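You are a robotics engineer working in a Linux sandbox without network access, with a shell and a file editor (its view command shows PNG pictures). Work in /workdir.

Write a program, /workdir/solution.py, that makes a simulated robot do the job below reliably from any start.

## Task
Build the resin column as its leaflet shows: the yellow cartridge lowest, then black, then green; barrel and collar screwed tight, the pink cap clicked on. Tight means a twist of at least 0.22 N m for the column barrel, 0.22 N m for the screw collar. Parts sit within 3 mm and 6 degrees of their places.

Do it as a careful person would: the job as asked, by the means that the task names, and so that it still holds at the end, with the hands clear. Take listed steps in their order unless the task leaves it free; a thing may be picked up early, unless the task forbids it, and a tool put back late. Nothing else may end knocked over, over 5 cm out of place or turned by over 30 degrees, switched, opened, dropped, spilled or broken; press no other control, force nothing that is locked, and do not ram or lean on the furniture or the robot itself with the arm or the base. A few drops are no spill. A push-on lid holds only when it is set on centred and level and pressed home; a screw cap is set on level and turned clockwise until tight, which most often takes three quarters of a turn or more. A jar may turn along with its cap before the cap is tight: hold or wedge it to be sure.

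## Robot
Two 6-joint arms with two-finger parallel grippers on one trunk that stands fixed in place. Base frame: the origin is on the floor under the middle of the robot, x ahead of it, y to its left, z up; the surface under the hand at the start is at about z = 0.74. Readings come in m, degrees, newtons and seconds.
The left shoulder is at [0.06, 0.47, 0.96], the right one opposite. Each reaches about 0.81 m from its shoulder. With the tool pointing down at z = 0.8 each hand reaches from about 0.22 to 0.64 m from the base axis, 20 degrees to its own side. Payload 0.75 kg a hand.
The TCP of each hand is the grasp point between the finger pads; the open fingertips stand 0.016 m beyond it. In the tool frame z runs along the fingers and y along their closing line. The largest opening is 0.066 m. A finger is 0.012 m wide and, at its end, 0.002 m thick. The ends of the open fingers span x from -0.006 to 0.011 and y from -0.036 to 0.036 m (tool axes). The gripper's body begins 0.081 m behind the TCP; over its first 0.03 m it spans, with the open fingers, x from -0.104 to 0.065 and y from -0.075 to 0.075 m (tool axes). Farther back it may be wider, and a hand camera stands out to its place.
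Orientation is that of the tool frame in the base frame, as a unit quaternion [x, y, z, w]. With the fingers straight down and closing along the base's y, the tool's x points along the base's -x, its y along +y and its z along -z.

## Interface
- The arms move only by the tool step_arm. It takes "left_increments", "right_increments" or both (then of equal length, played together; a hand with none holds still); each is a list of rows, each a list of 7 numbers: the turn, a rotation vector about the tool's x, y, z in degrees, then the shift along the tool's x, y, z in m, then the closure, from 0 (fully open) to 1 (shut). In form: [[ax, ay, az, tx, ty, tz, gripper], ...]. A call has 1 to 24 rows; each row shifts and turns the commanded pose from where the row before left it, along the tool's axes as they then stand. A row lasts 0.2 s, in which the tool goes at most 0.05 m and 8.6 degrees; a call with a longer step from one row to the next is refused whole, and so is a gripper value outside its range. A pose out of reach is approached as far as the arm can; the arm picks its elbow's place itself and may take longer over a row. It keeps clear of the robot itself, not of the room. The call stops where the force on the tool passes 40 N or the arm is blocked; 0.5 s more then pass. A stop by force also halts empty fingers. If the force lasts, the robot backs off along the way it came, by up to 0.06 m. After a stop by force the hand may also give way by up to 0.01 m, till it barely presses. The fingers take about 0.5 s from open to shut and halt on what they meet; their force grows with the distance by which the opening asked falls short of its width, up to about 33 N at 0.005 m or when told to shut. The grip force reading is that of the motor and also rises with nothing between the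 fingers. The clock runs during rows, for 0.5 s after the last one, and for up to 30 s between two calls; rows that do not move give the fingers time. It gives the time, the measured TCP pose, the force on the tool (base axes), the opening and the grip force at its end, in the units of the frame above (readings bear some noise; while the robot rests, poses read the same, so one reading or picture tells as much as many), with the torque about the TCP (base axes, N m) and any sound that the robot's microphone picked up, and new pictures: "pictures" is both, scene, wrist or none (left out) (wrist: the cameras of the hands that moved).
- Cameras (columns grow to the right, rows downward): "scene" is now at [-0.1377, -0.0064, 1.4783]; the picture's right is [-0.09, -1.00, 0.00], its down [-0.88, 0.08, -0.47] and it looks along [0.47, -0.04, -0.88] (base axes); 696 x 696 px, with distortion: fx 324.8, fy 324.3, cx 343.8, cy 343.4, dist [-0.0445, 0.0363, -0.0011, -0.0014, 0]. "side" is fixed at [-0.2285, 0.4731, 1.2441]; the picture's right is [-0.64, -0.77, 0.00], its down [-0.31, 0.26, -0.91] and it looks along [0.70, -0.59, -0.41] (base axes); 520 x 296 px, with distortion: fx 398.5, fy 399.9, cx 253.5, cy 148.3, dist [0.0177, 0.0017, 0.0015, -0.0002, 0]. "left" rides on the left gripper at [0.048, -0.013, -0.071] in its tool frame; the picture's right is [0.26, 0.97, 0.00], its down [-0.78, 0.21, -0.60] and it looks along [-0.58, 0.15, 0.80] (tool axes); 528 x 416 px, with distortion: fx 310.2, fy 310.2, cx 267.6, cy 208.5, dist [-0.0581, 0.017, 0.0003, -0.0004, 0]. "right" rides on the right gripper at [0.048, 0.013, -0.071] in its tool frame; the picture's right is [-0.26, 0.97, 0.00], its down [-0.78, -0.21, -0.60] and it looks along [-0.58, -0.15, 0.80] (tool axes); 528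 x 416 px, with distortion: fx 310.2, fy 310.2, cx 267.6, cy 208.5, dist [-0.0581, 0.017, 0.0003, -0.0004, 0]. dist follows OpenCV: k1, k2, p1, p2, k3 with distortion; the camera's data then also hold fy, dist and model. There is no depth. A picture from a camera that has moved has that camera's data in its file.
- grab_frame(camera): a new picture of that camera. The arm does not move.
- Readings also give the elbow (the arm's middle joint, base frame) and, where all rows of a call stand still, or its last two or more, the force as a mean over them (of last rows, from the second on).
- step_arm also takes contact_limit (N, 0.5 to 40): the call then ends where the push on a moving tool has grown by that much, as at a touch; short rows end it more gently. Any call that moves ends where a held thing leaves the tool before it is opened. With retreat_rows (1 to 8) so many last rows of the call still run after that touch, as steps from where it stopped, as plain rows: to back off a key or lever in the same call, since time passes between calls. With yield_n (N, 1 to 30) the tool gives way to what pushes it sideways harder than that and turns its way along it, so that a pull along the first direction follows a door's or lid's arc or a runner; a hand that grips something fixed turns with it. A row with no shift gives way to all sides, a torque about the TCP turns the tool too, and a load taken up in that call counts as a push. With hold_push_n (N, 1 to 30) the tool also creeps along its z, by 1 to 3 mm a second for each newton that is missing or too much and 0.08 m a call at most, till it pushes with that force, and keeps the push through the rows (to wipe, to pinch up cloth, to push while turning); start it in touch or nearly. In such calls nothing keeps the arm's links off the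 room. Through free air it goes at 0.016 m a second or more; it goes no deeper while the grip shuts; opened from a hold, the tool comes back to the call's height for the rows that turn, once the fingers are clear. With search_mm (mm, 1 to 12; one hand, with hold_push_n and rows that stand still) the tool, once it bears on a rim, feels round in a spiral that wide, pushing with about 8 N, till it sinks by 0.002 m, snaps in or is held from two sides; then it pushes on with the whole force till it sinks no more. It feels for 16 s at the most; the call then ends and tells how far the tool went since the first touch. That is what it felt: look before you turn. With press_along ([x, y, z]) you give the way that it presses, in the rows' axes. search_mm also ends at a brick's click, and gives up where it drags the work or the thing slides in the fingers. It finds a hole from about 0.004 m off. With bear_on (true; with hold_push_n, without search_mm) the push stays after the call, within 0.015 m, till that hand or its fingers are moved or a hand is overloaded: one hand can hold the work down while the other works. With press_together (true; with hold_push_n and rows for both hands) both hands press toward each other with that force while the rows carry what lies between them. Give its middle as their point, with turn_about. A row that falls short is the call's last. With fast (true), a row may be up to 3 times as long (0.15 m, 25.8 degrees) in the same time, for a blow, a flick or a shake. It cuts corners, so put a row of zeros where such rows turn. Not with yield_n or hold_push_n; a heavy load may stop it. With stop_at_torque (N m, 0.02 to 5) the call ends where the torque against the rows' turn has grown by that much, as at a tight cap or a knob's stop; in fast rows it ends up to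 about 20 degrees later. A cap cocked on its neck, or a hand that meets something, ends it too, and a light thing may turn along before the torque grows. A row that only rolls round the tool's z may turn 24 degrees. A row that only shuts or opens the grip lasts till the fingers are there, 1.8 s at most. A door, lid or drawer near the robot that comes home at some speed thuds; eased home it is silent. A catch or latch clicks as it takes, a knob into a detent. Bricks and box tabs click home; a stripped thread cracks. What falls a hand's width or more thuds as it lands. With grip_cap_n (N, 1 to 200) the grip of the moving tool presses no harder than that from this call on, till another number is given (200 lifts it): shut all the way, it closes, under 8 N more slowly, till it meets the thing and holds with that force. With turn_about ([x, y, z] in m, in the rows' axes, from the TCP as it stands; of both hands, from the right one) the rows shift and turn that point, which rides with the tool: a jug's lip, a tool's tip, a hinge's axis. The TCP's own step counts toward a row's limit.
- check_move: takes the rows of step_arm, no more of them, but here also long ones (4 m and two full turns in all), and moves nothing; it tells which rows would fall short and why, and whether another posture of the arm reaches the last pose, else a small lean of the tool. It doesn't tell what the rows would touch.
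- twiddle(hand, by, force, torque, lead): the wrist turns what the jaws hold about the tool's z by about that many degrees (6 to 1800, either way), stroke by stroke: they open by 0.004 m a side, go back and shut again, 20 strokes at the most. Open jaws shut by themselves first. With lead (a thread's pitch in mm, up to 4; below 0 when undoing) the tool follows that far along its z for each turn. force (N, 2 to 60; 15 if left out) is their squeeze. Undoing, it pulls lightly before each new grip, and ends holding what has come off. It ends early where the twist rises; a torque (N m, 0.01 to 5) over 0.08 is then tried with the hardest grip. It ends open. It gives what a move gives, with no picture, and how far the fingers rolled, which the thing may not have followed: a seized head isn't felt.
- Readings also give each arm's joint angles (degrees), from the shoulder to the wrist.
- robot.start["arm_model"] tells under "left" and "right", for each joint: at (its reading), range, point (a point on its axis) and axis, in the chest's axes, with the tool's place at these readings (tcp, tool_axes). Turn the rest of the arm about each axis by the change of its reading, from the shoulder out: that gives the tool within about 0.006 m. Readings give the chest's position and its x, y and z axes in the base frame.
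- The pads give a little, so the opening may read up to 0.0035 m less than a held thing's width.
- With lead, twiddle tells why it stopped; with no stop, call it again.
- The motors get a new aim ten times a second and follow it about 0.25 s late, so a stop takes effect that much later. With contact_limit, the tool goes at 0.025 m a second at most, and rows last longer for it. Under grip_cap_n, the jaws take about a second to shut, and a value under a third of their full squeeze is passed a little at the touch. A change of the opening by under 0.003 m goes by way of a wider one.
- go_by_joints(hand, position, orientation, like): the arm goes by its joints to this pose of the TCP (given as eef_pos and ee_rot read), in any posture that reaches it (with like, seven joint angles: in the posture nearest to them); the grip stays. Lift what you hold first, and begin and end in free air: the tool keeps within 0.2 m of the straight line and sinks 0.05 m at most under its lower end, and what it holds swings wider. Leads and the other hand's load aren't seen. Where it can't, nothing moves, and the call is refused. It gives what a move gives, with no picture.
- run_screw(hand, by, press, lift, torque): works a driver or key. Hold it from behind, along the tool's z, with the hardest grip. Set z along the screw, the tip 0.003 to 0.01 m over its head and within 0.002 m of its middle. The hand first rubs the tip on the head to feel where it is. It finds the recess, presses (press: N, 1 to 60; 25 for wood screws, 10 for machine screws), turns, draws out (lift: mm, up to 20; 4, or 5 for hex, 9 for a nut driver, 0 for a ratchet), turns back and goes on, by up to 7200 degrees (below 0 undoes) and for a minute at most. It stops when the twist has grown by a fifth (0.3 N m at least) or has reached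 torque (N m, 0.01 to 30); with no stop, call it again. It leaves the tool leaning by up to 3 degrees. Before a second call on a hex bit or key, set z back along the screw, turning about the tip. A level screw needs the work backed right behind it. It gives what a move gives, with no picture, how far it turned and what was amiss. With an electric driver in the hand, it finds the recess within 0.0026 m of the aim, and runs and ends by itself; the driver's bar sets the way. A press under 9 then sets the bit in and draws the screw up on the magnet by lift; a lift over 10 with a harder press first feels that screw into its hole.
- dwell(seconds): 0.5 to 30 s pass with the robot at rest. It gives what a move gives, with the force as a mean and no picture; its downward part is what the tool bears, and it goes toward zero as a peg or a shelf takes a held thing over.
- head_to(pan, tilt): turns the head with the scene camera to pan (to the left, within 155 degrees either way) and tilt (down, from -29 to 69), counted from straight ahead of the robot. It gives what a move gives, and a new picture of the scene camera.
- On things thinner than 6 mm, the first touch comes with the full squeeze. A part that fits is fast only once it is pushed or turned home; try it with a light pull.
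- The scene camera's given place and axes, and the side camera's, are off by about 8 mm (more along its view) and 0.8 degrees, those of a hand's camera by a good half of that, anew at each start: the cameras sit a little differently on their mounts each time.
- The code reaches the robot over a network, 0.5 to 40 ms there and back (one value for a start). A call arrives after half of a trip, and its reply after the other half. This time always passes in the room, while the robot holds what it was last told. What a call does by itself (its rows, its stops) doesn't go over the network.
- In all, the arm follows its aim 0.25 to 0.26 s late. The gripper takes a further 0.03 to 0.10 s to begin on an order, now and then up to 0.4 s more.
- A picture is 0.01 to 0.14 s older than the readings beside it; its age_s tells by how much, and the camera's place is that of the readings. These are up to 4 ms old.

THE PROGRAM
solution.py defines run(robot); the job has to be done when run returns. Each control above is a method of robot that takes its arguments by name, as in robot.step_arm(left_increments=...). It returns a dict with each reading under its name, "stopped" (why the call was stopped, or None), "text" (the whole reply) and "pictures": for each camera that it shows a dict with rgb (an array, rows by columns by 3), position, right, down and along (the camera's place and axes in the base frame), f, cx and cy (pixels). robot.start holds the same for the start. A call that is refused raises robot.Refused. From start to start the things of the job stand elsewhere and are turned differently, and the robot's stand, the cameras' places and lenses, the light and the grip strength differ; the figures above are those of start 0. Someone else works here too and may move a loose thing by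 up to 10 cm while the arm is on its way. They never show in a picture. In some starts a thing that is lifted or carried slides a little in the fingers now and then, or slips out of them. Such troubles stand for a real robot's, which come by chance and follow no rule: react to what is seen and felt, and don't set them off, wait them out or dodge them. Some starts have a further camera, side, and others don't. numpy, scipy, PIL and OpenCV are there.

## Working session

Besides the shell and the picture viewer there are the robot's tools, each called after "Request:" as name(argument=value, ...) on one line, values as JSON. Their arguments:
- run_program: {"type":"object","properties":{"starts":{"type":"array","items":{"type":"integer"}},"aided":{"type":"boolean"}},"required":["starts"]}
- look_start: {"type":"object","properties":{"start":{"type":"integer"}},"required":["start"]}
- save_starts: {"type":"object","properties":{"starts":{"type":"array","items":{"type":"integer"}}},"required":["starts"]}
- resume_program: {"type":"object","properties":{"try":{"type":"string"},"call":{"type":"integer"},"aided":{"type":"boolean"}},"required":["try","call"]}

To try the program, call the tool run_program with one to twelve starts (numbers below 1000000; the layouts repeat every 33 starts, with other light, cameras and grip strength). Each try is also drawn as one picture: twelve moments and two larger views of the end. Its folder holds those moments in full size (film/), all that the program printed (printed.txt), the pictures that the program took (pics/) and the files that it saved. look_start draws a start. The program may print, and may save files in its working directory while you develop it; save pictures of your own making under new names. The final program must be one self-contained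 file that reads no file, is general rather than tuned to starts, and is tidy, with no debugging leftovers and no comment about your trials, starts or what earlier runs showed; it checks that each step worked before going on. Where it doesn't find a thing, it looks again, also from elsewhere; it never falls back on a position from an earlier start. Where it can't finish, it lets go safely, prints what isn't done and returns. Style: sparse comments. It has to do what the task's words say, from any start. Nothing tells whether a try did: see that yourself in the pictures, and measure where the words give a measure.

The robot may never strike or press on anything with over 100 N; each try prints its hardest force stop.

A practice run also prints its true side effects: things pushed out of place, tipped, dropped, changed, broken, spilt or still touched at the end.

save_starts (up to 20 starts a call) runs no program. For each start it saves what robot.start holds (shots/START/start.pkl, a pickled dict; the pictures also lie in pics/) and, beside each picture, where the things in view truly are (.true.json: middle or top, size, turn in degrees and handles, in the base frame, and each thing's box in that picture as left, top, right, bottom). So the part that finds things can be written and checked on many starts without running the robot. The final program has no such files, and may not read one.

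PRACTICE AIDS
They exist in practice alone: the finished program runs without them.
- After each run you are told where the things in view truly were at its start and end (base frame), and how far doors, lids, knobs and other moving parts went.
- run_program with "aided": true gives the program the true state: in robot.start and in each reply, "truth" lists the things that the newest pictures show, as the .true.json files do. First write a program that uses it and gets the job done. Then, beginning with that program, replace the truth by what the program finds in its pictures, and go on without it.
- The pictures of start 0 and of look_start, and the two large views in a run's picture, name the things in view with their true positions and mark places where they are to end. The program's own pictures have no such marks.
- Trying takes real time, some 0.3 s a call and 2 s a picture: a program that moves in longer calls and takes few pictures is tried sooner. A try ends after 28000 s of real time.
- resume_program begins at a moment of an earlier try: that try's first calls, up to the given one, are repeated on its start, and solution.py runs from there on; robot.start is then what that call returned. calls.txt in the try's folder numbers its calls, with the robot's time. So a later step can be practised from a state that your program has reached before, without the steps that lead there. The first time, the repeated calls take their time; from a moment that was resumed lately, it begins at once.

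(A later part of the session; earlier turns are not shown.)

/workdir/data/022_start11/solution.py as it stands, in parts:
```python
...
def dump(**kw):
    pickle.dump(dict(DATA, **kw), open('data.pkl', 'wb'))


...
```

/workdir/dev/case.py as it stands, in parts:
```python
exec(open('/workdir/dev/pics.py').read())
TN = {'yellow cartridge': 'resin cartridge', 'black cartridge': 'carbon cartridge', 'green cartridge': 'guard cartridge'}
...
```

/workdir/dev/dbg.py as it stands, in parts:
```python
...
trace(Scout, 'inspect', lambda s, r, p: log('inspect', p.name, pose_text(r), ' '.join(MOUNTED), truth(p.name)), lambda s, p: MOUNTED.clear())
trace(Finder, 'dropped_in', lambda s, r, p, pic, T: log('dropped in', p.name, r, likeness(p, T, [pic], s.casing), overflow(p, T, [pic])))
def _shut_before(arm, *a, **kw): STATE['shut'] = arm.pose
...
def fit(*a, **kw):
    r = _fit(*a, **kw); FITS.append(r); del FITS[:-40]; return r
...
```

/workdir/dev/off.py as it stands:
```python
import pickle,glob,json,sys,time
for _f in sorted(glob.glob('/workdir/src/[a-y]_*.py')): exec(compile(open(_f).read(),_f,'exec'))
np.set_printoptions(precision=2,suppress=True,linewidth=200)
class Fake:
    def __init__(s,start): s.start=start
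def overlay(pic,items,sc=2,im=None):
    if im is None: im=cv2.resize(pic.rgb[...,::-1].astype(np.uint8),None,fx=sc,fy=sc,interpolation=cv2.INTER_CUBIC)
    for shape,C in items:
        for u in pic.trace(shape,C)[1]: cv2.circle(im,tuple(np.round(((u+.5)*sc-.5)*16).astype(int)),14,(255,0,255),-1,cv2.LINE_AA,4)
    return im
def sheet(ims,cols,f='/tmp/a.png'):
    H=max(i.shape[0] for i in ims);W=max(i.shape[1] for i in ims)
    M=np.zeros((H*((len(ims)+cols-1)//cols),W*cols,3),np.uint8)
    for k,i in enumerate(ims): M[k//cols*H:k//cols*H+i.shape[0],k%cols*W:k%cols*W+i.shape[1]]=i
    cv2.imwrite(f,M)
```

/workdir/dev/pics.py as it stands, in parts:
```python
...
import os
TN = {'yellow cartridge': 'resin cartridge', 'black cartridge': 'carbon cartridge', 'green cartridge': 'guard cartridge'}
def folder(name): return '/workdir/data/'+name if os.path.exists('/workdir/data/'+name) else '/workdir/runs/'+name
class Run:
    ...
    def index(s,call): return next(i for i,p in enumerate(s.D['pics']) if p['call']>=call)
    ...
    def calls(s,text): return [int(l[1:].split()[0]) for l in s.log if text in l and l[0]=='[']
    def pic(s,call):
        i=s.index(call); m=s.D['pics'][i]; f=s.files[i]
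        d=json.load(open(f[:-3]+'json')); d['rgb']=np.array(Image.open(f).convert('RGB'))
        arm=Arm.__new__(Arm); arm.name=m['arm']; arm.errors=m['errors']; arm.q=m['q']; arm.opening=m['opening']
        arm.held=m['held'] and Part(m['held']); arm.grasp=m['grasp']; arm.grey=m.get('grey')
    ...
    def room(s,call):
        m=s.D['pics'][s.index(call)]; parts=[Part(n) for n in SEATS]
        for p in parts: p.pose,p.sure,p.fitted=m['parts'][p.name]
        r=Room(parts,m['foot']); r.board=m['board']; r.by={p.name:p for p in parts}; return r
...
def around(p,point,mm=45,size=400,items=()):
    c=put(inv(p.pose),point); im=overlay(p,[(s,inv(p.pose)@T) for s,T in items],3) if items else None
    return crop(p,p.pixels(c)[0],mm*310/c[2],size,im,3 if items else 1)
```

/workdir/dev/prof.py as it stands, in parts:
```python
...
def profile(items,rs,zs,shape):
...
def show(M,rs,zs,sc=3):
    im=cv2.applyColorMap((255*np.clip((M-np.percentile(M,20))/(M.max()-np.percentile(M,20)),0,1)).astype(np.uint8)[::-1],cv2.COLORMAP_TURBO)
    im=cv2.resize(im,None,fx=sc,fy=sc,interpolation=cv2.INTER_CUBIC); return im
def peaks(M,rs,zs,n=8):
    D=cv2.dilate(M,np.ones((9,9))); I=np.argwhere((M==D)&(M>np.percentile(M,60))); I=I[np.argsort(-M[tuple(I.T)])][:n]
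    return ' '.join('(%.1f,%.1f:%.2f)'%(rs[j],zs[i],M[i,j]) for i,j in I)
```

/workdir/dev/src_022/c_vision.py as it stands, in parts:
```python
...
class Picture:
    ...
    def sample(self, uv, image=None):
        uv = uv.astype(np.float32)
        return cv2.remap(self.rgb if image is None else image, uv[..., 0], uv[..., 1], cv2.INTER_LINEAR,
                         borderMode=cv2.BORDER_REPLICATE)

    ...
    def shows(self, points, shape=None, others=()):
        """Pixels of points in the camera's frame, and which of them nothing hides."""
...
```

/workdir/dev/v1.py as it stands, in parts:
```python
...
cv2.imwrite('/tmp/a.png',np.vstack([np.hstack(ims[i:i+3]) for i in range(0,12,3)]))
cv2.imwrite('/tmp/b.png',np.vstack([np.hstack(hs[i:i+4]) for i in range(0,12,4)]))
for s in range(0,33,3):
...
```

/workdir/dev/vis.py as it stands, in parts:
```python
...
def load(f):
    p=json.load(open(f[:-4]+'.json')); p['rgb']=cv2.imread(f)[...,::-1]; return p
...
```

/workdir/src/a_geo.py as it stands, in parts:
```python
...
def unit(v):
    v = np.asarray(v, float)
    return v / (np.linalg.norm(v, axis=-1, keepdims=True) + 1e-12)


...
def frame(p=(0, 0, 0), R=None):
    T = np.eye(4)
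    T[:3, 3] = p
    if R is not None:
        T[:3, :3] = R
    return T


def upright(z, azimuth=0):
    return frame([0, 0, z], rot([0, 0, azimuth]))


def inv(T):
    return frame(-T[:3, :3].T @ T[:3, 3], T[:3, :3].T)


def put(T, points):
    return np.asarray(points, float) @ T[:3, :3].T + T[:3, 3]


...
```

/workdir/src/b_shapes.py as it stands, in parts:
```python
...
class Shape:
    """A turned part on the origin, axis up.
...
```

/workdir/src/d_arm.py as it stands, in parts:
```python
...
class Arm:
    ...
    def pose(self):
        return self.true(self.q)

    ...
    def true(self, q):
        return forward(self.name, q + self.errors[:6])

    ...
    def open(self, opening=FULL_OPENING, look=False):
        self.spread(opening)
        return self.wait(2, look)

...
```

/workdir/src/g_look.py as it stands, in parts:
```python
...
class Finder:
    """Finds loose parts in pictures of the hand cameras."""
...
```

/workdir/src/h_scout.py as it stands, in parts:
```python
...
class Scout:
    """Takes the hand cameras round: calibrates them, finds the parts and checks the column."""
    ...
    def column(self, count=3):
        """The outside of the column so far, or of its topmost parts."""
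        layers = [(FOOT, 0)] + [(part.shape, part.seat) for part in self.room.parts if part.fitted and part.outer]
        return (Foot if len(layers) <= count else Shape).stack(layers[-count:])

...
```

```bash
cd /workdir; sed -n '1,2000p' data/024_start35/log.txt | cut -c1-210 | awk 'NR>=1' | grep -n "" | sed -n '225,330p'
```

```text
225:[265 616] stroke 110 [  0.06   0.18 149.9   -0.21  -0.25] F[-2.4, 1.6, -0.9] M[0.03, -0.23, 0.05] roll 0.07 open 49.6 next 9.0
226:[267 623] settle True [-0.96 -0.11 -0.22]
227:[268 624] shut 9.0 [0.08 0.79 0.1 ] open 50.1
228:[269 629] stroke 220 [ -0.9    1.02 149.03  -0.08   0.01] F[-5.2, 1.4, 0.3] M[-0.11, -0.28, 0.16] roll -0.00 open 50.1 next 9.0
229:[271 636] settle True [-0.29  0.26 -0.61]
230:[272 638] shut 9.0 [0.09 0.5  0.1 ] open 50.0
231:[273 643] stroke 330 [ -0.32   1.07 147.72  -0.08  -0.12] F[0.0, -0.5, 0.7] M[0.02, -0.06, 0.02] roll 0.01 open 50.0 next 9.0
232:[275 650] settle True [-0.14 -0.45 -0.09]
233:[276 652] shut 9.0 [0.57 1.7  0.1 ] open 49.9
234:[277 657] stroke 440 [  0.48   0.46 147.41  -0.35  -0.17] F[-0.2, -0.2, 0.0] M[-0.03, -0.34, 0.08] roll 0.10 open 49.8 next 9.0
235:[279 664] settle True [-0.18 -0.36 -0.29]
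236:[280 666] shut 9.0 [0.08 1.2  0.19] open 49.9
237:[281 671] stroke 550 [  0.57   0.71 146.79  -0.28  -0.18] F[-2.0, 1.8, 0.5] M[0.11, -0.04, 0.05] roll -0.02 open 49.6 next 9.0
238:[283 678] settle True [-0.56 -0.01 -0.56]
239:[284 680] shut 9.0 [0.49 0.8  0.4 ] open 49.9
240:[285 684] stroke 660 [  0.23   0.8  146.49  -0.26  -0.08] F[-0.3, 0.7, 0.0] M[0.11, -0.11, 0.0] roll 0.06 open 49.8 next 9.0
241:[287 692] settle True [-0.99 -0.14 -0.26]
242:[288 694] shut 9.0 [0.58 1.   0.2 ] open 49.6
243:[289 698] stroke 770 [ -0.63   1.16 145.65   0.29  -0.34] F[-4.7, 0.8, 0.0] M[-0.08, -0.11, 0.15] roll -0.08 open 50.0 next 33
244:[290 702] settle True [-0.52  0.2  -0.18]
245:[291 704] shut 33 [ 0.37  1.2  -0.1 ] open 49.6
246:[292 705]   strain [  0.55   1.33 145.69  -0.11   0.04] gave 0.98 F[5.9, -5.3, 11.3] M[0.15, 0.22, 0.11] roll -0.11 open 49.6
247:[293 707]   strain [  0.6    1.39 145.69  -0.12   0.05] gave 1.70 F[6.6, -4.7, 11.9] M[0.24, 0.19, 0.14] roll -0.14 open 49.6
248:[294 708]   strain [  0.55   1.18 145.98  -0.23   0.08] gave 0.11 F[5.5, -3.7, 5.2] M[0.38, 0.11, -0.03] roll 0.03 open 49.6
249:[294 708] result False False
250:[294 708] stroke 770 [  0.55   1.18 145.98  -0.23   0.08] F[5.5, -3.7, 5.2] M[0.38, 0.11, -0.03] roll 0.03 open 49.6 next 9.0
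251:[295 712] settle True [-1.44 -0.56 -0.65]
252:[296 714] shut 9.0 [ 0.37  1.31 -0.01] open 50.0
253:[297 719] stroke 880 [ -5.81  -2.8  141.09   0.62  -0.55] F[-5.5, 0.0, -5.3] M[-0.03, -0.21, 0.22] roll -0.09 open 49.9 next 33
254:[298 723] settle True [-0.59  0.29  0.32]
255:[299 724] shut 33 [-2.33 -3.72 -0.09] open 49.3
256:[300 725]   strain [ -2.29  -3.89 145.6   -0.04   0.25] gave 0.47 F[5.1, -3.9, 10.8] M[0.12, 0.22, 0.22] roll -0.22 open 49.3
257:[301 727]   strain [ -2.28  -3.88 145.7   -0.04   0.25] gave 0.25 F[1.1, -1.6, 7.6] M[0.11, 0.19, 0.37] roll -0.37 open 49.3
258:[302 728]   strain [ -2.27  -3.97 145.6   -0.04   0.26] gave 0.47 F[2.1, -2.7, 8.7] M[0.09, 0.17, 0.39] roll -0.39 open 49.3
259:[303 729]   strain [ -2.36  -3.96 145.8   -0.04   0.26] gave 0.11 F[2.4, -2.4, 2.7] M[0.15, 0.1, 0.01] roll -0.01 open 49.3
260:[303 729] result True False
261:[303 729] let go screw collar
262:[306 734] column [ 0.    0.    0.08  0.02 -0.05 -0.  ] [466.65 174.72 747.39] T[464, 169, 777] t0 z[748, 807] y-98.0 @306
263:[306 734] inspect screw collar [ -0.1  -0.1 146.9] tilt 0.2 147:0.76 147:0.76 150:0.36 155:0.16 158:0.12 161:0.12 165:0.12 T[464, 169, 905] t0 z[895, 915] y127.0 @306
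264:[306 734] place screw collar [466.7 174.7 903.4] tilt 0.0 T[464, 169, 905] t0 z[895, 915] y127.0 @306
265:[306 734] PLAN luer cap  left cost 12 tilt 15 az -45 turn -36 sweep 0 none
266:[307 738] seen luer cap 0.37 [465.8   2.8 755.3] tilt 0.1 [ 2.11  3.01 -0.08] T[460, -2, 756] t0 z[748, 764] y-56.0 @307
267:[308 740] seen luer cap 0.37 [466.6   2.5 755. ] tilt 0.1 [ 0.82 -0.34 -0.33] T[460, -2, 756] t0 z[748, 764] y-56.0 @308
268:[311 745] settle True [ 0.41 -1.16  0.42]
269:[312 747] shut 15 [-0.52  0.89 -0.2 ] open 12.2
270:[313 748] gauge [ 2.27  0.33 -0.48 -0.24  3.94  0.  ] 0.38/0.54 z 20.5 open 12.2 T[460, -2, 778] t0 z[770, 786] y-56.0 @313
271:[314 753] gauge [ 0.04  0.    0.03 -0.18 -0.04 -0.  ] 0.55/0.55 z 203.9 open 12.2 T[463, 170, 963] t4 z[954, 971] y-47.0 @314
272:[315 755] gauge [ 0.05 -0.01 -0.05 -0.09  0.06 -0.  ] 0.51/0.52 z 195.4 open 12.2 T[462, 170, 954] t4 z[946, 963] y-47.0 @315
273:[315 755] align [ 0.06 -0.12  0.49] 0.65
274:[317 757] settle True [-0.26  0.59 -0.45]
275:[318 758] gauge [ 0.06  0.06 -0.08 -0.07  0.06 -0.  ] 0.51/0.52 z 191.1 open 12.2 T[462, 171, 950] t4 z[942, 959] y-47.0 @318
276:[318 758] hover 191.5 [ -0.07   0.6  191.08   0.35  -0.21]
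277:[319 760] gauge [ 0.06 -0.01 -0.07 -0.08  0.01 -0.  ] 0.51/0.52 z 188.5 open 12.2 T[462, 170, 948] t4 z[939, 956] y-47.0 @319
278:[320 763] gauge [ 0.02 -0.07 -0.   -0.05 -0.02 -0.  ] 0.49/0.49 z 187.7 open 12.2 T[462, 171, 947] t4 z[938, 955] y-47.0 @320
279:[321 767] gauge [ 0.04  0.05 -0.05 -0.04  0.    0.  ] 0.53/0.53 z 187.9 open 12.2 T[462, 170, 947] t4 z[938, 956] y-47.0 @321
280:[322 769] gauge [-0.   -0.02 -0.02 -0.07  0.04 -0.  ] 0.51/0.51 z 192.7 open 12.2 T[462, 171, 952] t4 z[944, 961] y-47.0 @322
281:[325 773] settle True [-0.15  0.4   0.74]
282:[326 774] gauge [-0.01  0.   -0.   -0.03  0.01 -0.  ] 0.53/0.53 z 192.3 open 12.2 T[462, 171, 952] t4 z[943, 960] y-47.0 @326
283:[326 774] hover 191.5 [ -0.16   0.41 192.33   0.2   -0.  ]
284:[327 775] gauge [ 0.01 -0.04  0.03 -0.02 -0.03  0.  ] 0.51/0.51 z 187.3 open 12.2 T[462, 171, 947] t4 z[938, 955] y-47.0 @327
285:[327 775] entered 190 [ -0.22   0.92 187.28   0.05  -0.02]
286:[328 777] sunk 184.3 [  0.64   0.1  187.3   -0.3    0.05] F[-0.7, 0.3, 1.9] M[0.05, -0.07, -0.01] roll 0.04 open 12.2
287:[329 778] shut 33 [ 0.01 -0.2   0.2 ] open 12.0
288:[330 780]   strain [  0.63  -0.05 187.41  -0.26   0.16] gave 0.11 F[2.7, -0.6, 3.6] M[-0.03, 0.06, -0.04] roll 0.02 open 12.0
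289:[331 781]   strain [  0.43  -0.05 186.81  -0.26   0.18] gave -0.11 F[3.2, -3.7, 11.5] M[0.06, 0.03, 0.02] roll -0.01 open 12.0
290:[332 782]   strain [  0.42   0.45 186.41  -0.26   0.18] gave -0.00 F[1.7, -0.6, 13.9] M[-0.07, -0.2, 0.02] roll -0.00 open 12.0
291:[333 783]   strain [ -0.49   1.29 185.59  -0.29   0.07] gave 0.02 F[1.8, -1.2, 18.4] M[-0.11, -0.11, -0.01] roll -0.00 open 12.0
292:[334 784]   strain [ -4.46   3.63 176.33   0.88  -0.83] gave 0.15 F[1.6, -2.6, 21.4] M[-0.02, -0.05, 0.01] roll -0.01 open 11.8
293:[335 785]   strain [ -4.56   3.43 176.83   0.88  -0.83] gave 0.00 F[-0.9, 1.0, 0.2] M[0.0, -0.07, 0.0] roll 0.01 open 11.7
294:[335 785] result None False
295:[335 785] let go luer cap
296:[336 786]    REPLY heard: thud
297:[338 790] column [ 0.59 -0.37  0.11  0.04 -0.02 -0.43] [466.65 174.72 747.39] T[464, 169, 778] t0 z[748, 807] y-98.0 @338
298:[338 790] inspect luer cap none 182:0.02 187:0.02 188:0.02 193:0.02 T[377, 167, 755] t90 z[747, 763] y-180.0 @338
299:[338 790] LOCATE luer cap
300:[343 812] closely luer cap [379. 171. 751.] 0.42 [379.2 171.9 753.6] tilt 88.0 T[377, 167, 755] t90 z[747, 763] y-180.0 @343
301:[343 812] place luer cap [379.2 171.9 754.1] tilt 88.0 T[377, 167, 755] t90 z[747, 763] y-180.0 @343
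302:[343 812] PLAN luer cap  left cost 80 tilt 45 az 0 turn -6 sweep 0 none
303:[345 822] seen luer cap 0.41 [377.7 171.4 750. ] tilt 87.9 [-1.54 -0.42 -4.07] T[377, 167, 755] t90 z[747, 763] y-180.0 @345
304:[346 823] seen luer cap 0.38 [377.4 171.1 749.5] tilt 88.2 [-0.32 -0.35 -0.49] T[377, 167, 755] t90 z[747, 763] y-180.0 @346
305:[357 837] settle False [7.01 3.53 4.15]
306:[358 839] shut 15 [-2.91 -3.55  0.01] open 12.5
307:[359 841] gauge [-2.78  0.12  2.13  0.01  0.55  0.  ] 0.31/0.57 z 28.0 open 12.0 T[381, 164, 779] t93 z[772, 786] y180.0 @359
308:[361 849] gauge [ 0.29  0.02 -0.02  0.   -0.31  0.  ] 0.47/0.50 z 205.9 open 12.0 T[464, 168, 963] t4 z[954, 971] y85.0 @361
309:[361 849] SETBACK the column is not where it was
310:[361 849] PUT AWAY luer cap
311:[364 858] let go luer cap
312:[366 862] LOCATE luer cap
313:[371 886] closely luer cap [443. -52. 754.] 0.40 [442.8 -51.9 756.7] tilt 4.3 T[436, -56, 756] t0 z[748, 764] y85.0 @371
314:[371 886] place luer cap [442.8 -51.9 756.7] tilt 4.3 T[436, -56, 756] t0 z[748, 764] y85.0 @371
315:[371 886] PLAN luer cap  left cost 20 tilt 20 az 120 turn -36 sweep 0 none
316:[372 893] seen luer cap 0.45 [441.7 -51.  755.5] tilt 4.4 [-1.14  0.55 -1.19] T[436, -56, 756] t0 z[748, 764] y85.0 @372
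317:[373 895] seen luer cap 0.41 [441.2 -50.5 756.7] tilt 4.8 [-0.47  0.43  1.23] T[436, -56, 756] t0 z[748, 764] y85.0 @373
318:[374 897] settle True [-0.57  0.45  0.7 ]
319:[375 899] shut 15 [0.4  0.11 0.1 ] open 12.4
320:[376 901] gauge [ 1.79  0.09 -1.35 -0.24  8.05  0.  ] 0.41/0.53 z 22.2 open 12.4 T[435, -56, 778] t0 z[770, 787] y85.0 @376
321:[377 906] gauge [-0.1  -0.23 -0.03 -0.07  0.05  0.  ] 0.50/0.51 z 204.9 open 12.4 T[464, 169, 962] t4 z[954, 971] y101.0 @377
322:[377 906] SETBACK the column is not where it was
323:[377 906] PUT AWAY luer cap
324:[380 915] let go luer cap
325:[382 918] LOCATE luer cap
326:[387 940] closely luer cap [444. -49. 755.] 0.44 [444.3 -48.4 756.3] tilt 4.2 T[437, -53, 756] t0 z[748, 764] y81.0 @387
327:[387 940] place luer cap [444.3 -48.4 756.3] tilt 4.2 T[437, -53, 756] t0 z[748, 764] y81.0 @387
328:[387 940] PLAN luer cap  left cost 20 tilt 20 az 105 turn -36 sweep 0 none
329:[388 946] seen luer cap 0.45 [444.1 -49.1 755.2] tilt 4.1 [-0.14 -0.92 -1.07] T[437, -53, 756] t0 z[748, 764] y81.0 @388
330:[389 948] seen luer cap 0.46 [443.9 -48.5 755.8] tilt 4.5 [-0.27  0.27  0.63] T[437, -53, 756] t0 z[748, 764] y81.0 @389
```

```bash
cd /workdir; cat > /tmp/v.py <<'E'
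exec(open('/workdir/dev/pics.py').read())
ims=[]
for name in ('024_start35','024_start4'):
    r=Run(name)
    for l in r.log:
        if 'dropped in' in l: print(name,l)
    for c,l in zip(r.calls('dropped in'),[l for l in r.log if 'dropped in' in l]):
        if 'cartridge' in l:
            p=r.pic(c); room=r.room(c); part=[q for q in room.parts if q.name in l][0]
            ims.append(around(p,put(room.axis,[0,0,part.seat+20]),60,450))
sheet(ims,4)
E
python /tmp/v.py
```

```text
024_start35 [65 215] dropped in large frit True 0.88 0.01
024_start35 [97 264] dropped in seal ring True 0.88 0.0
024_start35 [161 424] dropped in yellow cartridge False 0.27 0.01
024_start35 [179 458] dropped in black cartridge False 0.18 0.0
024_start35 [198 493] dropped in green cartridge False 0.21 0.04
024_start35 [228 542] dropped in small frit True 0.89 0.0
024_start4 [73 269] dropped in large frit True 0.84 0.0
024_start4 [100 311] dropped in seal ring True 0.82 0.0
024_start4 [216 555] dropped in yellow cartridge False 0.23 0.0
```

View /tmp/a.png

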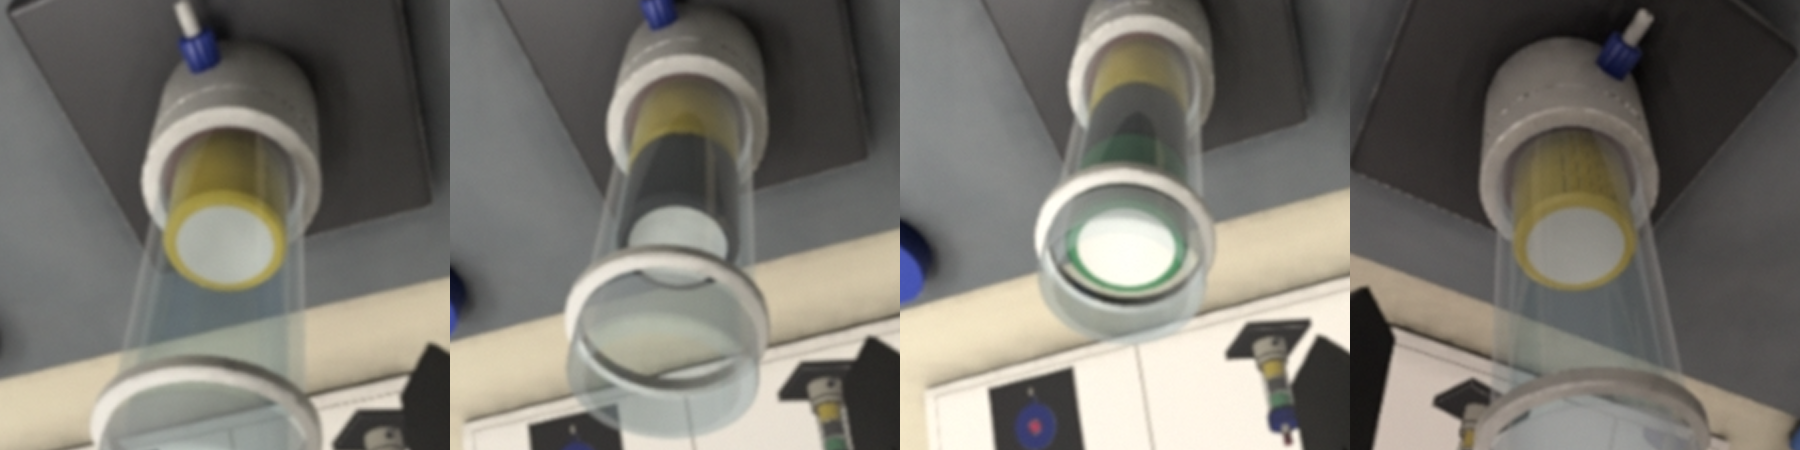

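```bash
cd /workdir; cat > /tmp/v.py <<'E'
exec(open('/workdir/dev/pics.py').read())
for name in ('024_start35','024_start4'):
    r=Run(name)
    for c,l in zip(r.calls('dropped in'),[l for l in r.log if 'dropped in' in l]):
        if 'cartridge' in l:
            p=r.pic(c); room=r.room(c); part=[q for q in room.parts if q.name in l][0]; F=Finder(room)
            sh=Scout(None,[],room).column(4)
            foot=fit(sh,[p],room.foot,[5,5,.3,.05,.05,3]).pose
            out=[]
            for dz in (-30,-6,-3,0,3,6,30):
                m=fit(part.shape,[p],frame(foot[:3,3])@upright(part.seat+dz),[.7,.7,2,1,1,.01],(4,2),F.casing)
                out.append('%d:%.2f(%.1f)'%(dz,m.score,m.pose[2,3]-foot[2,3]-part.seat))
            print(name,part.name,*out)
            T=frame(foot[:3,3])@upright(part.seat)
            points,normals=part.shape.skin
            C=inv(p.pose)@T; eye=inv(C)[:3,3]
            uv,ok=p.shows(put(C,points),others=F.casing); ok&=((unit(eye-points)*normals).sum(1)>.25)
            lid=points[:,2]==30
            t=p.sample(uv[None],p.tones)[0]
            print('  side',np.percentile(t[ok&~lid],[20,50,80],axis=0).T.ravel(),'lid',np.percentile(t[ok&lid],[20,50,80],axis=0).T.ravel())
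E
python /tmp/v.py
```

```text
024_start35 yellow cartridge -30:0.12(-31.6) -6:0.40(-4.2) -3:0.46(-2.9) 0:0.67(-0.2) 3:0.39(1.7) 6:0.26(5.1) 30:0.19(29.9)
  side [-0.01  0.08  0.11 -0.59 -0.39 -0.04 -0.32 -0.17  0.44] lid [-0.01 -0.01 -0.01 -0.04 -0.04 -0.04  0.43  0.45  0.5 ]
024_start35 black cartridge -30:0.26(-30.0) -6:0.28(-6.9) -3:0.45(-3.3) 0:0.66(-0.4) 3:0.43(1.1) 6:0.25(5.4) 30:0.23(29.5)
  side [-0.01 -0.01  0.01 -0.04 -0.03 -0.01 -0.59 -0.47  0.17] lid [-0.01 -0.01 -0.01 -0.03 -0.03 -0.03  0.39  0.44  0.47]
024_start35 green cartridge -30:0.33(-30.3) -6:0.21(-6.8) -3:0.36(-2.0) 0:0.62(0.1) 3:0.49(2.8) 6:0.41(6.1) 30:0.14(30.5)
  side [-0.14 -0.03  0.01 -0.06 -0.04 -0.03 -0.35  0.16  0.81] lid [ 0.    0.01  0.01 -0.04 -0.03 -0.03  0.78  0.81  0.82]
024_start4 yellow cartridge -30:0.12(-31.2) -6:0.26(-4.5) -3:0.42(-2.4) 0:0.67(-0.1) 3:0.35(1.5) 6:0.25(5.8) 30:0.21(30.5)
  side [-0.01  0.07  0.08 -0.52 -0.39 -0.05 -0.22 -0.08  0.35] lid [-0.01 -0.01 -0.01 -0.05 -0.05 -0.04  0.34  0.37  0.39]
```

```bash
cd /workdir; cat > /tmp/v.py <<'E'
exec(open('/workdir/dev/pics.py').read())
r=Run('024_start35'); ims=[]
for c in (307,308,313,314,318,320):
    p=r.pic(c); room=r.room(c)
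    if p.load: pt=put(p.arm.true(p.q)@p.load[1],[0,0,5])
    else: pt=room.by['luer cap'].centre
    ims.append(around(p,pt,22,600))
sheet(ims,3)
E
python /tmp/v.py; python - <<'E'
import json,glob
for f in sorted(glob.glob('/workdir/shots/0/*.true.json')+glob.glob('/workdir/shots/0/pics/*.true.json'))[:1]:
    d=json.load(open(f))
    for t in (d if isinstance(d,list) else d.get('things',d)): print(t)
E
```

```text
{'name': 'large frit', 'centre': [0.37, 0.085, 0.76], 'size': [0.04, 0.04, 0.004], 'yaw': -90.0, 'tilt': 0, 'foot_top_z': [0.758, 0.762], 'box': [149, -8, 203, 40]}
{'name': 'seal ring', 'centre': [0.37, -0.145, 0.76], 'size': [0.04, 0.04, 0.003], 'yaw': -90.0, 'tilt': 0, 'foot_top_z': [0.758, 0.761]}
{'name': 'resin cartridge', 'centre': [0.288, 0.133, 0.755], 'size': [0.032, 0.032, 0.03], 'yaw': -116.0, 'tilt': 0, 'foot_top_z': [0.74, 0.77]}
{'name': 'carbon cartridge', 'centre': [0.426, 0.178, 0.763], 'size': [0.032, 0.032, 0.03], 'yaw': -95.0, 'tilt': 0, 'foot_top_z': [0.748, 0.778], 'box': [263, 82, 301, 128]}
{'name': 'guard cartridge', 'centre': [0.569, -0.084, 0.763], 'size': [0.032, 0.032, 0.03], 'yaw': -95.0, 'tilt': 0, 'foot_top_z': [0.748, 0.778]}
{'name': 'small frit', 'centre': [0.37, 0.17, 0.76], 'size': [0.032, 0.032, 0.004], 'yaw': -90.0, 'tilt': 0, 'foot_top_z': [0.758, 0.762], 'box': [266, 10, 306, 55]}
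{'name': 'column head', 'centre': [0.329, -0.019, 0.769], 'size': [0.04, 0.04, 0.042], 'yaw': 37.0, 'tilt': 0, 'foot_top_z': [0.748, 0.79]}
{'name': 'column barrel', 'centre': [0.553, 0.11, 0.801], 'size': [0.046, 0.046, 0.106], 'yaw': 95.0, 'tilt': 0, 'foot_top_z': [0.748, 0.854], 'box': [155, 183, 216, 283]}
{'name': 'screw collar', 'centre': [0.51, -0.186, 0.758], 'size': [0.051, 0.051, 0.02], 'yaw': -84.0, 'tilt': 0, 'foot_top_z': [0.748, 0.768]}
{'name': 'luer cap', 'centre': [0.328, -0.081, 0.756], 'size': [0.013, 0.013, 0.016], 'yaw': -19.0, 'tilt': 0, 'foot_top_z': [0.748, 0.764]}
{'name': 'column foot', 'centre': [0.47, -0.03, 0.777], 'size': [0.11, 0.11, 0.058], 'yaw': -90.0, 'tilt': 0, 'foot_top_z': [0.748, 0.806], 'box': [-3, 35, 116, 145]}
{'name': 'column kit board', 'centre': [0.44, -0.03, 0.749], 'size': [0.54, 0.27, 0.018], 'yaw': -90.0, 'tilt': 0, 'foot_top_z': [0.74, 0.758], 'box': [-3, -7, 387, 223]}
{'name': 'blue scrub top', 'centre': [0.47, 0.435, 0.758], 'corners': [[0.25, 0.275, 0.766], [0.591, 0.216, 0.749], [0.587, 0.658, 0.748], [0.503, 0.721, 0.75]], 'top_z': 0.818, 'box': [280, -8, 538, 272]}
{'name': 'resin column leaflet', 'centre': [0.722, 0.002, 0.873], 'size': [0.42, 0.193, 0.265], 'yaw': -84.0, 'tilt': 0, 'foot_top_z': [0.74, 1.005], 'box': [24, 228, 268, 425]}
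```

View /tmp/a.png

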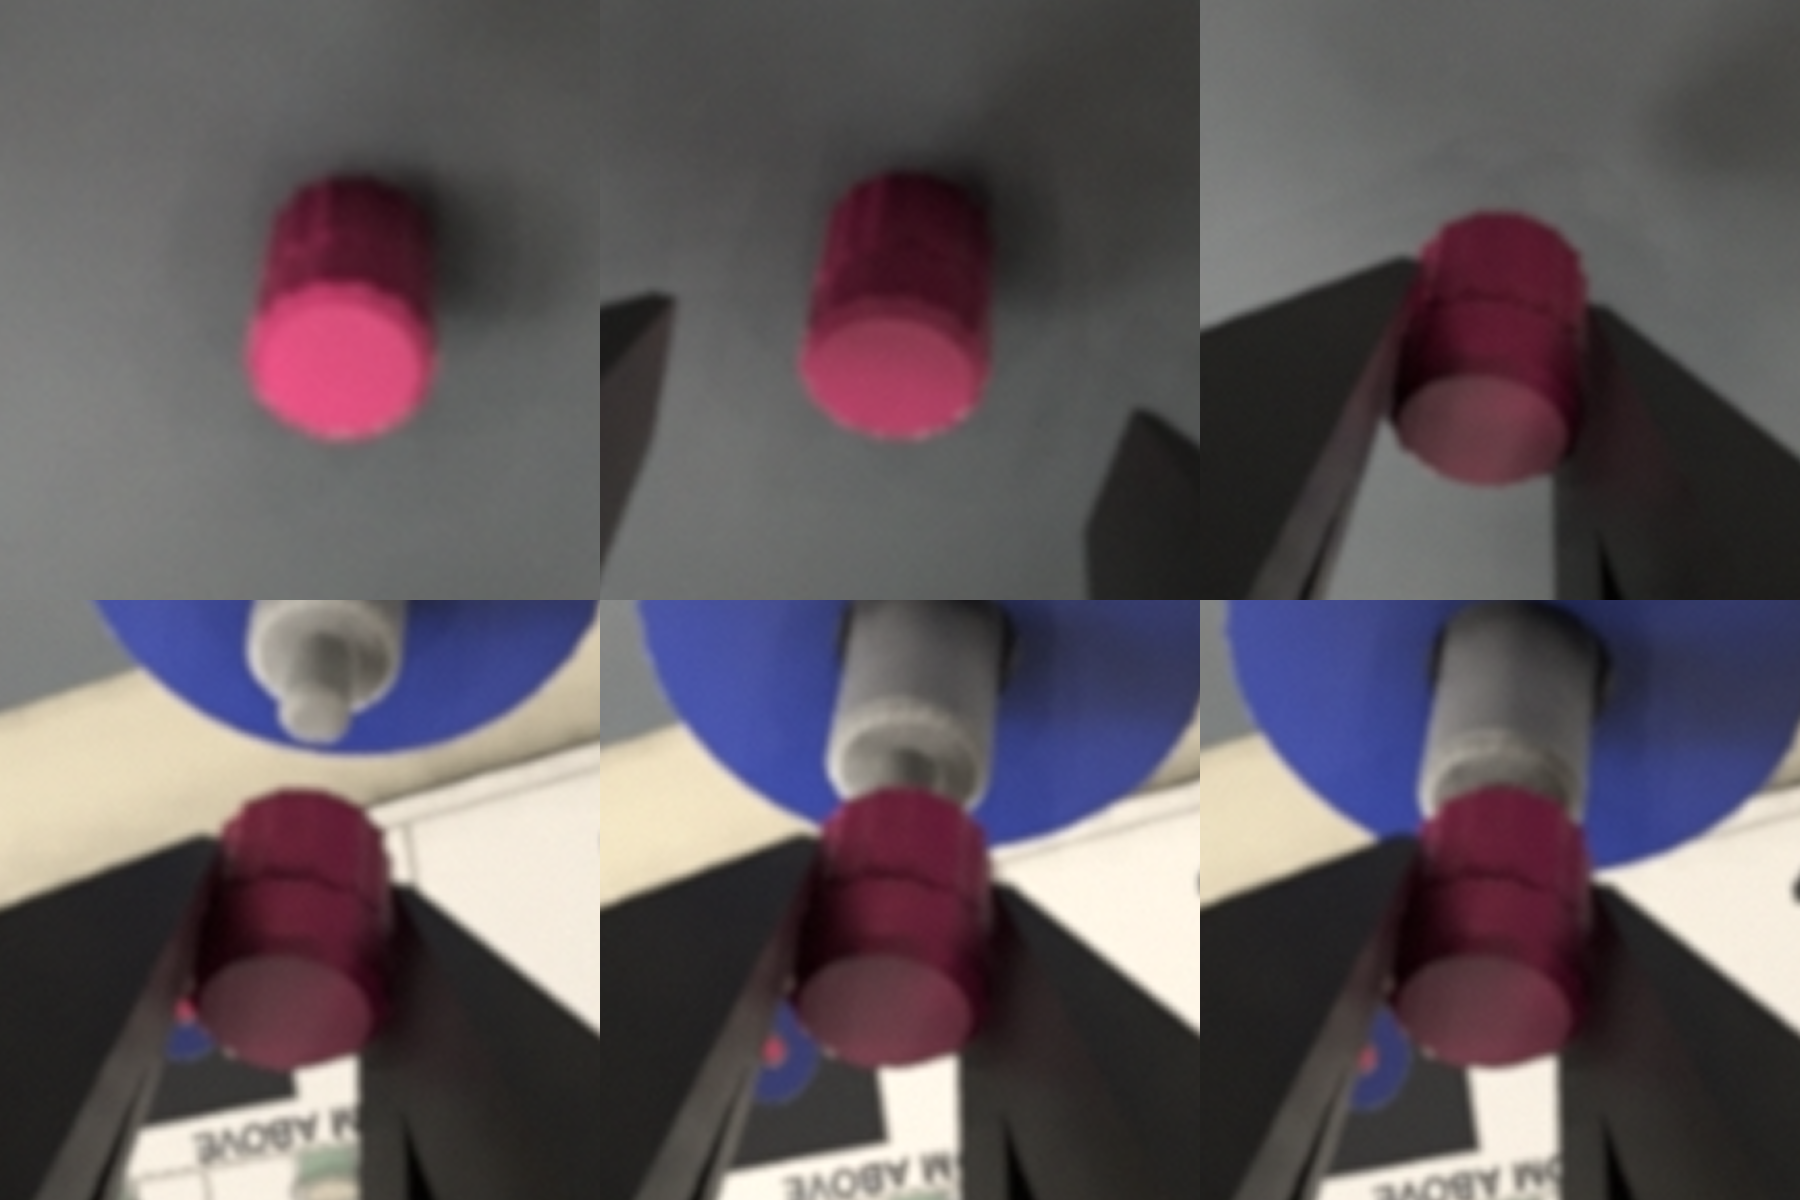

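```bash
cd /workdir; grep -h -i "snap\|cap" runs/019_start*/log.txt | cut -c1-200 | tail -30; cat dev/prof.py | head -40; grep -n "cap" data/024_start35/log.txt | grep "closely\|seen" | cut -c1-150
```

```text
[764 1322] plan luer cap (np.float64(18.149997110875205), 15, -30, -30)
[765 1327] seen luer cap [463.6  230.53 748.87] [-1.39  1.77 -0.14] 0.66 T[461, 220, 757] t0 z[749, 765] @765
[766 1329] seen luer cap [463.7  230.53 748.74] [ 0.1  -0.   -0.13] 0.73 T[461, 220, 757] t0 z[749, 765] @766
[774 1346]    REPLY None heard: snap
[660 1180] plan luer cap (np.float64(24.82297368632007), 35, -45, -45)
[661 1186] seen luer cap [474.38 -63.4  749.33] [0.89 6.39 0.1 ] 0.69 T[462, -70, 756] t0 z[748, 764] @661
[662 1188] seen luer cap [474.44 -63.4  749.02] [ 0.06 -0.01 -0.3 ] 0.56 T[462, -70, 756] t0 z[748, 764] @662
exec(open('/workdir/dev/pics.py').read())
RUNS=[Run('019_start%d'%s) for s in (2,3,5,9)]
def instances(name):
    out=[]
    for R in RUNS:
        L=[l for l in R.log if 'seen '+name in l]
        if len(L)<2: continue
        ps=[R.pic(int(l[1:].split()[0])) for l in L[:2]]
        T=frame(np.array(L[1].split('[')[2].split(']')[0].split(),float))
        if float(L[1].split(']')[3].split()[0])>.35: out.append((ps,T))
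    return out
def profile(items,rs,zs,shape):
    S=np.zeros((len(zs),len(rs))); N=np.zeros_like(S)+1e-6
    a=np.linspace(0,2*np.pi,90,endpoint=False)
    for p,C in items:
        soft=cv2.GaussianBlur(p.rgb,(0,0),.5); gx=cv2.Sobel(soft,-1,1,0)/8; gy=cv2.Sobel(soft,-1,0,1)/8; eye=inv(C)[:3,3]
        for i,z in enumerate(zs):
            P=np.stack([rs[:,None]*np.cos(a),rs[:,None]*np.sin(a),z+0*rs[:,None]*a],-1).reshape(-1,3)
            t=np.tile(np.c_[-np.sin(a),np.cos(a),0*a],(len(rs),1))
            uv,ok=p.pixels(put(C,P)); ok&=~p.screened(put(C,P),shape)&~shape.hides(P,eye,1.2)
            al=unit(p.pixels(put(C,P+.1*t))[0]-uv); n=al[:,::-1]*[-1,1]
            U=uv.reshape(len(rs),-1,2); g=p.sample(U,gx).reshape(-1,3)*n[:,:1]+p.sample(U,gy).reshape(-1,3)*n[:,1:]
            g=np.sqrt((g**2).mean(1)); g=g/(g+6)
            S[i]+=(g*ok).reshape(len(rs),-1).sum(1); N[i]+=ok.reshape(len(rs),-1).sum(1)
    return S/(N+N.max()*.15)
def show(M,rs,zs,sc=3):
    im=cv2.applyColorMap((255*np.clip((M-np.percentile(M,20))/(M.max()-np.percentile(M,20)),0,1)).astype(np.uint8)[::-1],cv2.COLORMAP_TURBO)
    im=cv2.resize(im,None,fx=sc,fy=sc,interpolation=cv2.INTER_CUBIC); return im
def peaks(M,rs,zs,n=8):
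    D=cv2.dilate(M,np.ones((9,9))); I=np.argwhere((M==D)&(M>np.percentile(M,60))); I=I[np.argsort(-M[tuple(I.T)])][:n]
    return ' '.join('(%.1f,%.1f:%.2f)'%(rs[j],zs[i],M[i,j]) for i,j in I)
266:[307 738] seen luer cap 0.37 [465.8   2.8 755.3] tilt 0.1 [ 2.11  3.01 -0.08] T[460, -2, 756] t0 z[748, 764] y-56.0 @307
267:[308 740] seen luer cap 0.37 [466.6   2.5 755. ] tilt 0.1 [ 0.82 -0.34 -0.33] T[460, -2, 756] t0 z[748, 764] y-56.0 @308
300:[343 812] closely luer cap [379. 171. 751.] 0.42 [379.2 171.9 753.6] tilt 88.0 T[377, 167, 755] t90 z[747, 763] y-180.0 @343
303:[345 822] seen luer cap 0.41 [377.7 171.4 750. ] tilt 87.9 [-1.54 -0.42 -4.07] T[377, 167, 755] t90 z[747, 763] y-180.0 @345
304:[346 823] seen luer cap 0.38 [377.4 171.1 749.5] tilt 88.2 [-0.32 -0.35 -0.49] T[377, 167, 755] t90 z[747, 763] y-180.0 @346
313:[371 886] closely luer cap [443. -52. 754.] 0.40 [442.8 -51.9 756.7] tilt 4.3 T[436, -56, 756] t0 z[748, 764] y85.0 @371
316:[372 893] seen luer cap 0.45 [441.7 -51.  755.5] tilt 4.4 [-1.14  0.55 -1.19] T[436, -56, 756] t0 z[748, 764] y85.0 @372
317:[373 895] seen luer cap 0.41 [441.2 -50.5 756.7] tilt 4.8 [-0.47  0.43  1.23] T[436, -56, 756] t0 z[748, 764] y85.0 @373
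326:[387 940] closely luer cap [444. -49. 755.] 0.44 [444.3 -48.4 756.3] tilt 4.2 T[437, -53, 756] t0 z[748, 764] y81.0 @387
329:[388 946] seen luer cap 0.45 [444.1 -49.1 755.2] tilt 4.1 [-0.14 -0.92 -1.07] T[437, -53, 756] t0 z[748, 764] y81.0 @388
330:[389 948] seen luer cap 0.46 [443.9 -48.5 755.8] tilt 4.5 [-0.27  0.27  0.63] T[437, -53, 756] t0 z[748, 764] y81.0 @389
339:[406 998] closely luer cap [399. -21. 757.] 0.40 [398.3 -19.2 755.8] tilt 3.1 T[393, -23, 756] t0 z[748, 764] y83.0 @406
342:[407 1004] seen luer cap 0.33 [398.7 -20.  754.6] tilt 0.1 [ 0.08 -1.01 -1.19] T[393, -23, 756] t0 z[748, 764] y83.0 @407
343:[408 1006] seen luer cap 0.35 [398.9 -20.  755.2] tilt 0.1 [ 0.15 -0.05  0.59] T[393, -23, 756] t0 z[748, 764] y83.0 @408
352:[422 1052] closely luer cap [397. -19. 754.] 0.43 [397.3 -18.8 756.4] tilt 3.1 T[392, -23, 756] t0 z[748, 764] y87.0 @422
355:[423 1058] seen luer cap 0.33 [396.7 -17.6 756.6] tilt 0.1 [-1.08  1.08  0.17] T[392, -23, 756] t0 z[748, 764] y87.0 @423
356:[424 1060] seen luer cap 0.34 [396.5 -17.7 756.8] tilt 0.1 [-0.15 -0.11  0.17] T[392, -23, 756] t0 z[748, 764] y87.0 @424
365:[441 1109] closely luer cap [401. -19. 755.] 0.45 [396.9 -17.1 756.3] tilt 4.0 T[391, -21, 756] t0 z[748, 764] y92.0 @441
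368:[442 1116] seen luer cap 0.34 [397.2 -18.  755.2] tilt 0.1 [-0.31 -0.93 -1.07] T[391, -21, 756] t0 z[748, 764] y92.0 @442
369:[443 1118] seen luer cap 0.35 [397.2 -17.6 755.6] tilt 0.1 [0.04 0.36 0.42] T[391, -21, 756] t0 z[748, 764] y92.0 @443
378:[457 1164] closely luer cap [401. -19. 755.] 0.43 [397.2 -18.3 756.6] tilt 4.0 T[392, -22, 756] t0 z[748, 764] y99.0 @457
381:[458 1172] seen luer cap 0.35 [396.9 -17.8 756.5] tilt 0.1 [-0.86  0.42 -0.11] T[392, -22, 756] t0 z[748, 764] y99.0 @458
382:[459 1174] seen luer cap 0.34 [396.9 -17.9 756.3] tilt 0.1 [ 0.08 -0.13 -0.24] T[392, -22, 756] t0 z[748, 764] y99.0 @459
391:[473 1218] closely luer cap [399. -21. 756.] 0.44 [399.1 -20.3 756.1] tilt 4.0 T[393, -24, 756] t0 z[748, 764] y104.0 @473
394:[474 1225] seen luer cap 0.37 [399.1 -20.1 755.5] tilt 4.1 [ 0.07  0.04 -0.62] T[393, -24, 756] t0 z[748, 764] y104.0 @474
395:[475 1227] seen luer cap 0.39 [399.2 -20.5 754.7] tilt 4.0 [ 0.07 -0.55 -0.81] T[393, -24, 756] t0 z[748, 764] y104.0 @475
404:[491 1275] closely luer cap [398. -19. 759.] 0.12 [370.1  10.7 753. ] tilt 19.2 T[337, 47, 756] t0 z[748, 764] y140.0 @491
405:[495 1295] closely luer cap [538. 196. 756.] 0.04 [526.3 224.7 763. ] tilt 57.5 T[337, 47, 756] t0 z[748, 764] y140.0 @495
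406:[499 1313] closely luer cap [512. 169. 768.] 0.08 [517.3 170.  767.4] tilt 112.7 T[337, 47, 756] t0 z[748, 764] y140.0 @499
409:[511 1366] closely luer cap [340.  52. 756.] 0.52 [339.7  50.7 754.6] tilt 2.7 T[337, 47, 756] t0 z[748, 764] y140.0 @511
412:[514 1381] seen luer cap 0.34 [341.1  51.2 755.2] tilt 0.1 [ 1.27  0.1  -0.2 ] T[337, 47, 756] t0 z[748, 764] y140.0 @514
413:[515 1383] seen luer cap 0.36 [341.7  50.  754.5] tilt 0.1 [ 0.63 -1.21 -0.72] T[337, 47, 756] t0 z[748, 764] y140.0 @515
422:[529 1429] closely luer cap [396. -19. 756.] 0.45 [396.1 -18.5 756. ] tilt 3.6 T[390, -23, 756] t0 z[748, 764] y143.0 @529
425:[530 1435] seen luer cap 0.31 [396.3 -19.4 755. ] tilt 0.1 [-0.22 -0.81 -0.99] T[390, -23, 756] t0 z[748, 764] y143.0 @530
426:[531 1437] seen luer cap 0.35 [396.7 -19.7 754. ] tilt 0.2 [ 0.37 -0.37 -1.  ] T[390, -23, 756] t0 z[748, 764] y143.0 @531
435:[545 1484] closely luer cap [396. -19. 760.] 0.44 [396.5 -18.7 756.1] tilt 3.5 T[391, -23, 756] t0 z[748, 764] y142.0 @545
438:[546 1490] seen luer cap 0.35 [396.7 -19.2 754.9] tilt 0.1 [-0.19 -0.67 -1.13] T[391, -23, 756] t0 z[748, 764] y142.0 @546
439:[547 1492] seen luer cap 0.36 [397.  -19.4 754.4] tilt 0.1 [ 0.32 -0.23 -0.59] T[391, -23, 756] t0 z[748, 764] y142.0 @547
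```

```bash
cd /workdir; grep -n "gauge\|shut" data/024_start35/log.txt | sed -n '/\[312 /,$p' | grep -A1 shut | grep gauge | cut -c1-170; cat > dev/cap1.py <<'E'
exec(open('/workdir/dev/prof.py').read().replace("RUNS=[Run('019_start%d'%s) for s in (2,3,5,9)]",""))
r=Run('024_start35')
sets=[]
for c in (371,387,406,422,441,457,473,529,545):
    i=r.index(c); calls=[r.D['pics'][k]['call'] for k in range(i-2,i+3)]
    ps=[r.pic(k) for k in calls]; l=[l for l in r.log if l.startswith('[%d '%c) and 'closely' in l][0]
    xy=np.array(l.split('[')[3].split(']')[0].split(),float); z=r.room(c).board[2,3]
    sets.append((ps,frame([*xy[:2],z])))
pickle.dump([([p.meta['call'] for p in ps],T) for ps,T in sets],open('/tmp/capsets.pkl','wb'))
def mk(rings,wall=6.4): return Shape([(0,6.3,0,15),(0,5.4,0,16)],rings,[(wall,2,14)])
shape=mk([(5.5,16),(6.4,15),(6.4,0)])
rs=np.arange(3,8.5,.1); zs=np.arange(-3,19,.1)
for it in range(2):
    items=[]
    for ps,T in sets:
        T=fit(shape,ps,T,[3,3,1,.01,.01,.01],(4,2,2)).pose
        for p in ps:
            m=fit(shape,[p],T,[1,1,.05,.01,.01,.01],(3,2)); items.append((p,inv(p.pose)@m.pose))
    M=profile(items[::2],rs,zs,shape); print(peaks(M,rs,zs))
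    break
cv2.imwrite('/tmp/b.png',show(M,rs,zs,4))
ims=[around(p,put(p.pose@C,[0,0,8]),14,300) for p,C in items[:10]]+[around(p,put(p.pose@C,[0,0,8]),14,300,[(shape,p.pose@C)]) for p,C in items[:5]]
im=np.hstack([np.vstack([np.hstack(ims[k:k+5]) for k in (0,5,10)]),cv2.resize(show(M,rs,zs,4),(225,900))]); cv2.imwrite('/tmp/a.png',im)
E
python dev/cap1.py
```

```text
270:[313 748] gauge [ 2.27  0.33 -0.48 -0.24  3.94  0.  ] 0.38/0.54 z 20.5 open 12.2 T[460, -2, 778] t0 z[770, 786] y-56.0 @313
307:[359 841] gauge [-2.78  0.12  2.13  0.01  0.55  0.  ] 0.31/0.57 z 28.0 open 12.0 T[381, 164, 779] t93 z[772, 786] y180.0 @359
320:[376 901] gauge [ 1.79  0.09 -1.35 -0.24  8.05  0.  ] 0.41/0.53 z 22.2 open 12.4 T[435, -56, 778] t0 z[770, 787] y85.0 @376
333:[395 957] gauge [-0.5   0.18 -0.5  -0.05  0.05  0.  ] 0.50/0.53 z 19.3 open 12.1 T[436, -51, 775] t1 z[767, 784] y80.0 @395
346:[411 1012] gauge [ 1.75  0.51 -0.42 -0.24  4.9   0.  ] 0.38/0.51 z 16.0 open 12.6 T[392, -22, 775] t1 z[767, 783] y83.0 @411
359:[430 1070] gauge [ 3.66  0.45 -3.34 -0.12  4.53  0.  ] 0.23/0.47 z 16.7 open 12.3 T[390, -21, 776] t1 z[767, 784] y87.0 @430
372:[446 1124] gauge [ 2.05  0.48 -1.64 -0.27  4.79  0.  ] 0.37/0.48 z 16.4 open 11.9 T[392, -21, 776] t0 z[768, 784] y95.0 @446
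385:[462 1180] gauge [ 2.71  0.39 -3.5  -0.24  4.5   0.  ] 0.27/0.45 z 17.4 open 12.0 T[391, -21, 776] t1 z[768, 784] y100.0 @462
398:[480 1236] gauge [ 1.    0.35 -1.12 -0.33  7.26  0.03] 0.37/0.46 z 18.8 open 12.2 T[393, -24, 777] t2 z[768, 785] y104.0 @480
416:[518 1389] gauge [ 2.34  0.53 -2.14 -0.3   4.53  0.  ] 0.33/0.49 z 18.8 open 12.2 T[336, 48, 778] t1 z[770, 787] y138.0 @518
429:[534 1443] gauge [ 0.56  0.51 -0.15 -0.36  4.78  0.  ] 0.39/0.51 z 18.2 open 12.0 T[390, -21, 778] t1 z[769, 786] y138.0 @534
442:[550 1498] gauge [-0.28  0.36 -0.36  0.03 -0.2   0.  ] 0.38/0.45 z 19.3 open 11.7 T[390, -21, 777] t0 z[769, 785] y140.0 @550
(6.6,14.9:0.58) (5.9,16.0:0.57) (5.3,12.8:0.47) (6.4,0.6:0.41) (4.2,13.8:0.37) (6.9,8.3:0.36)
```

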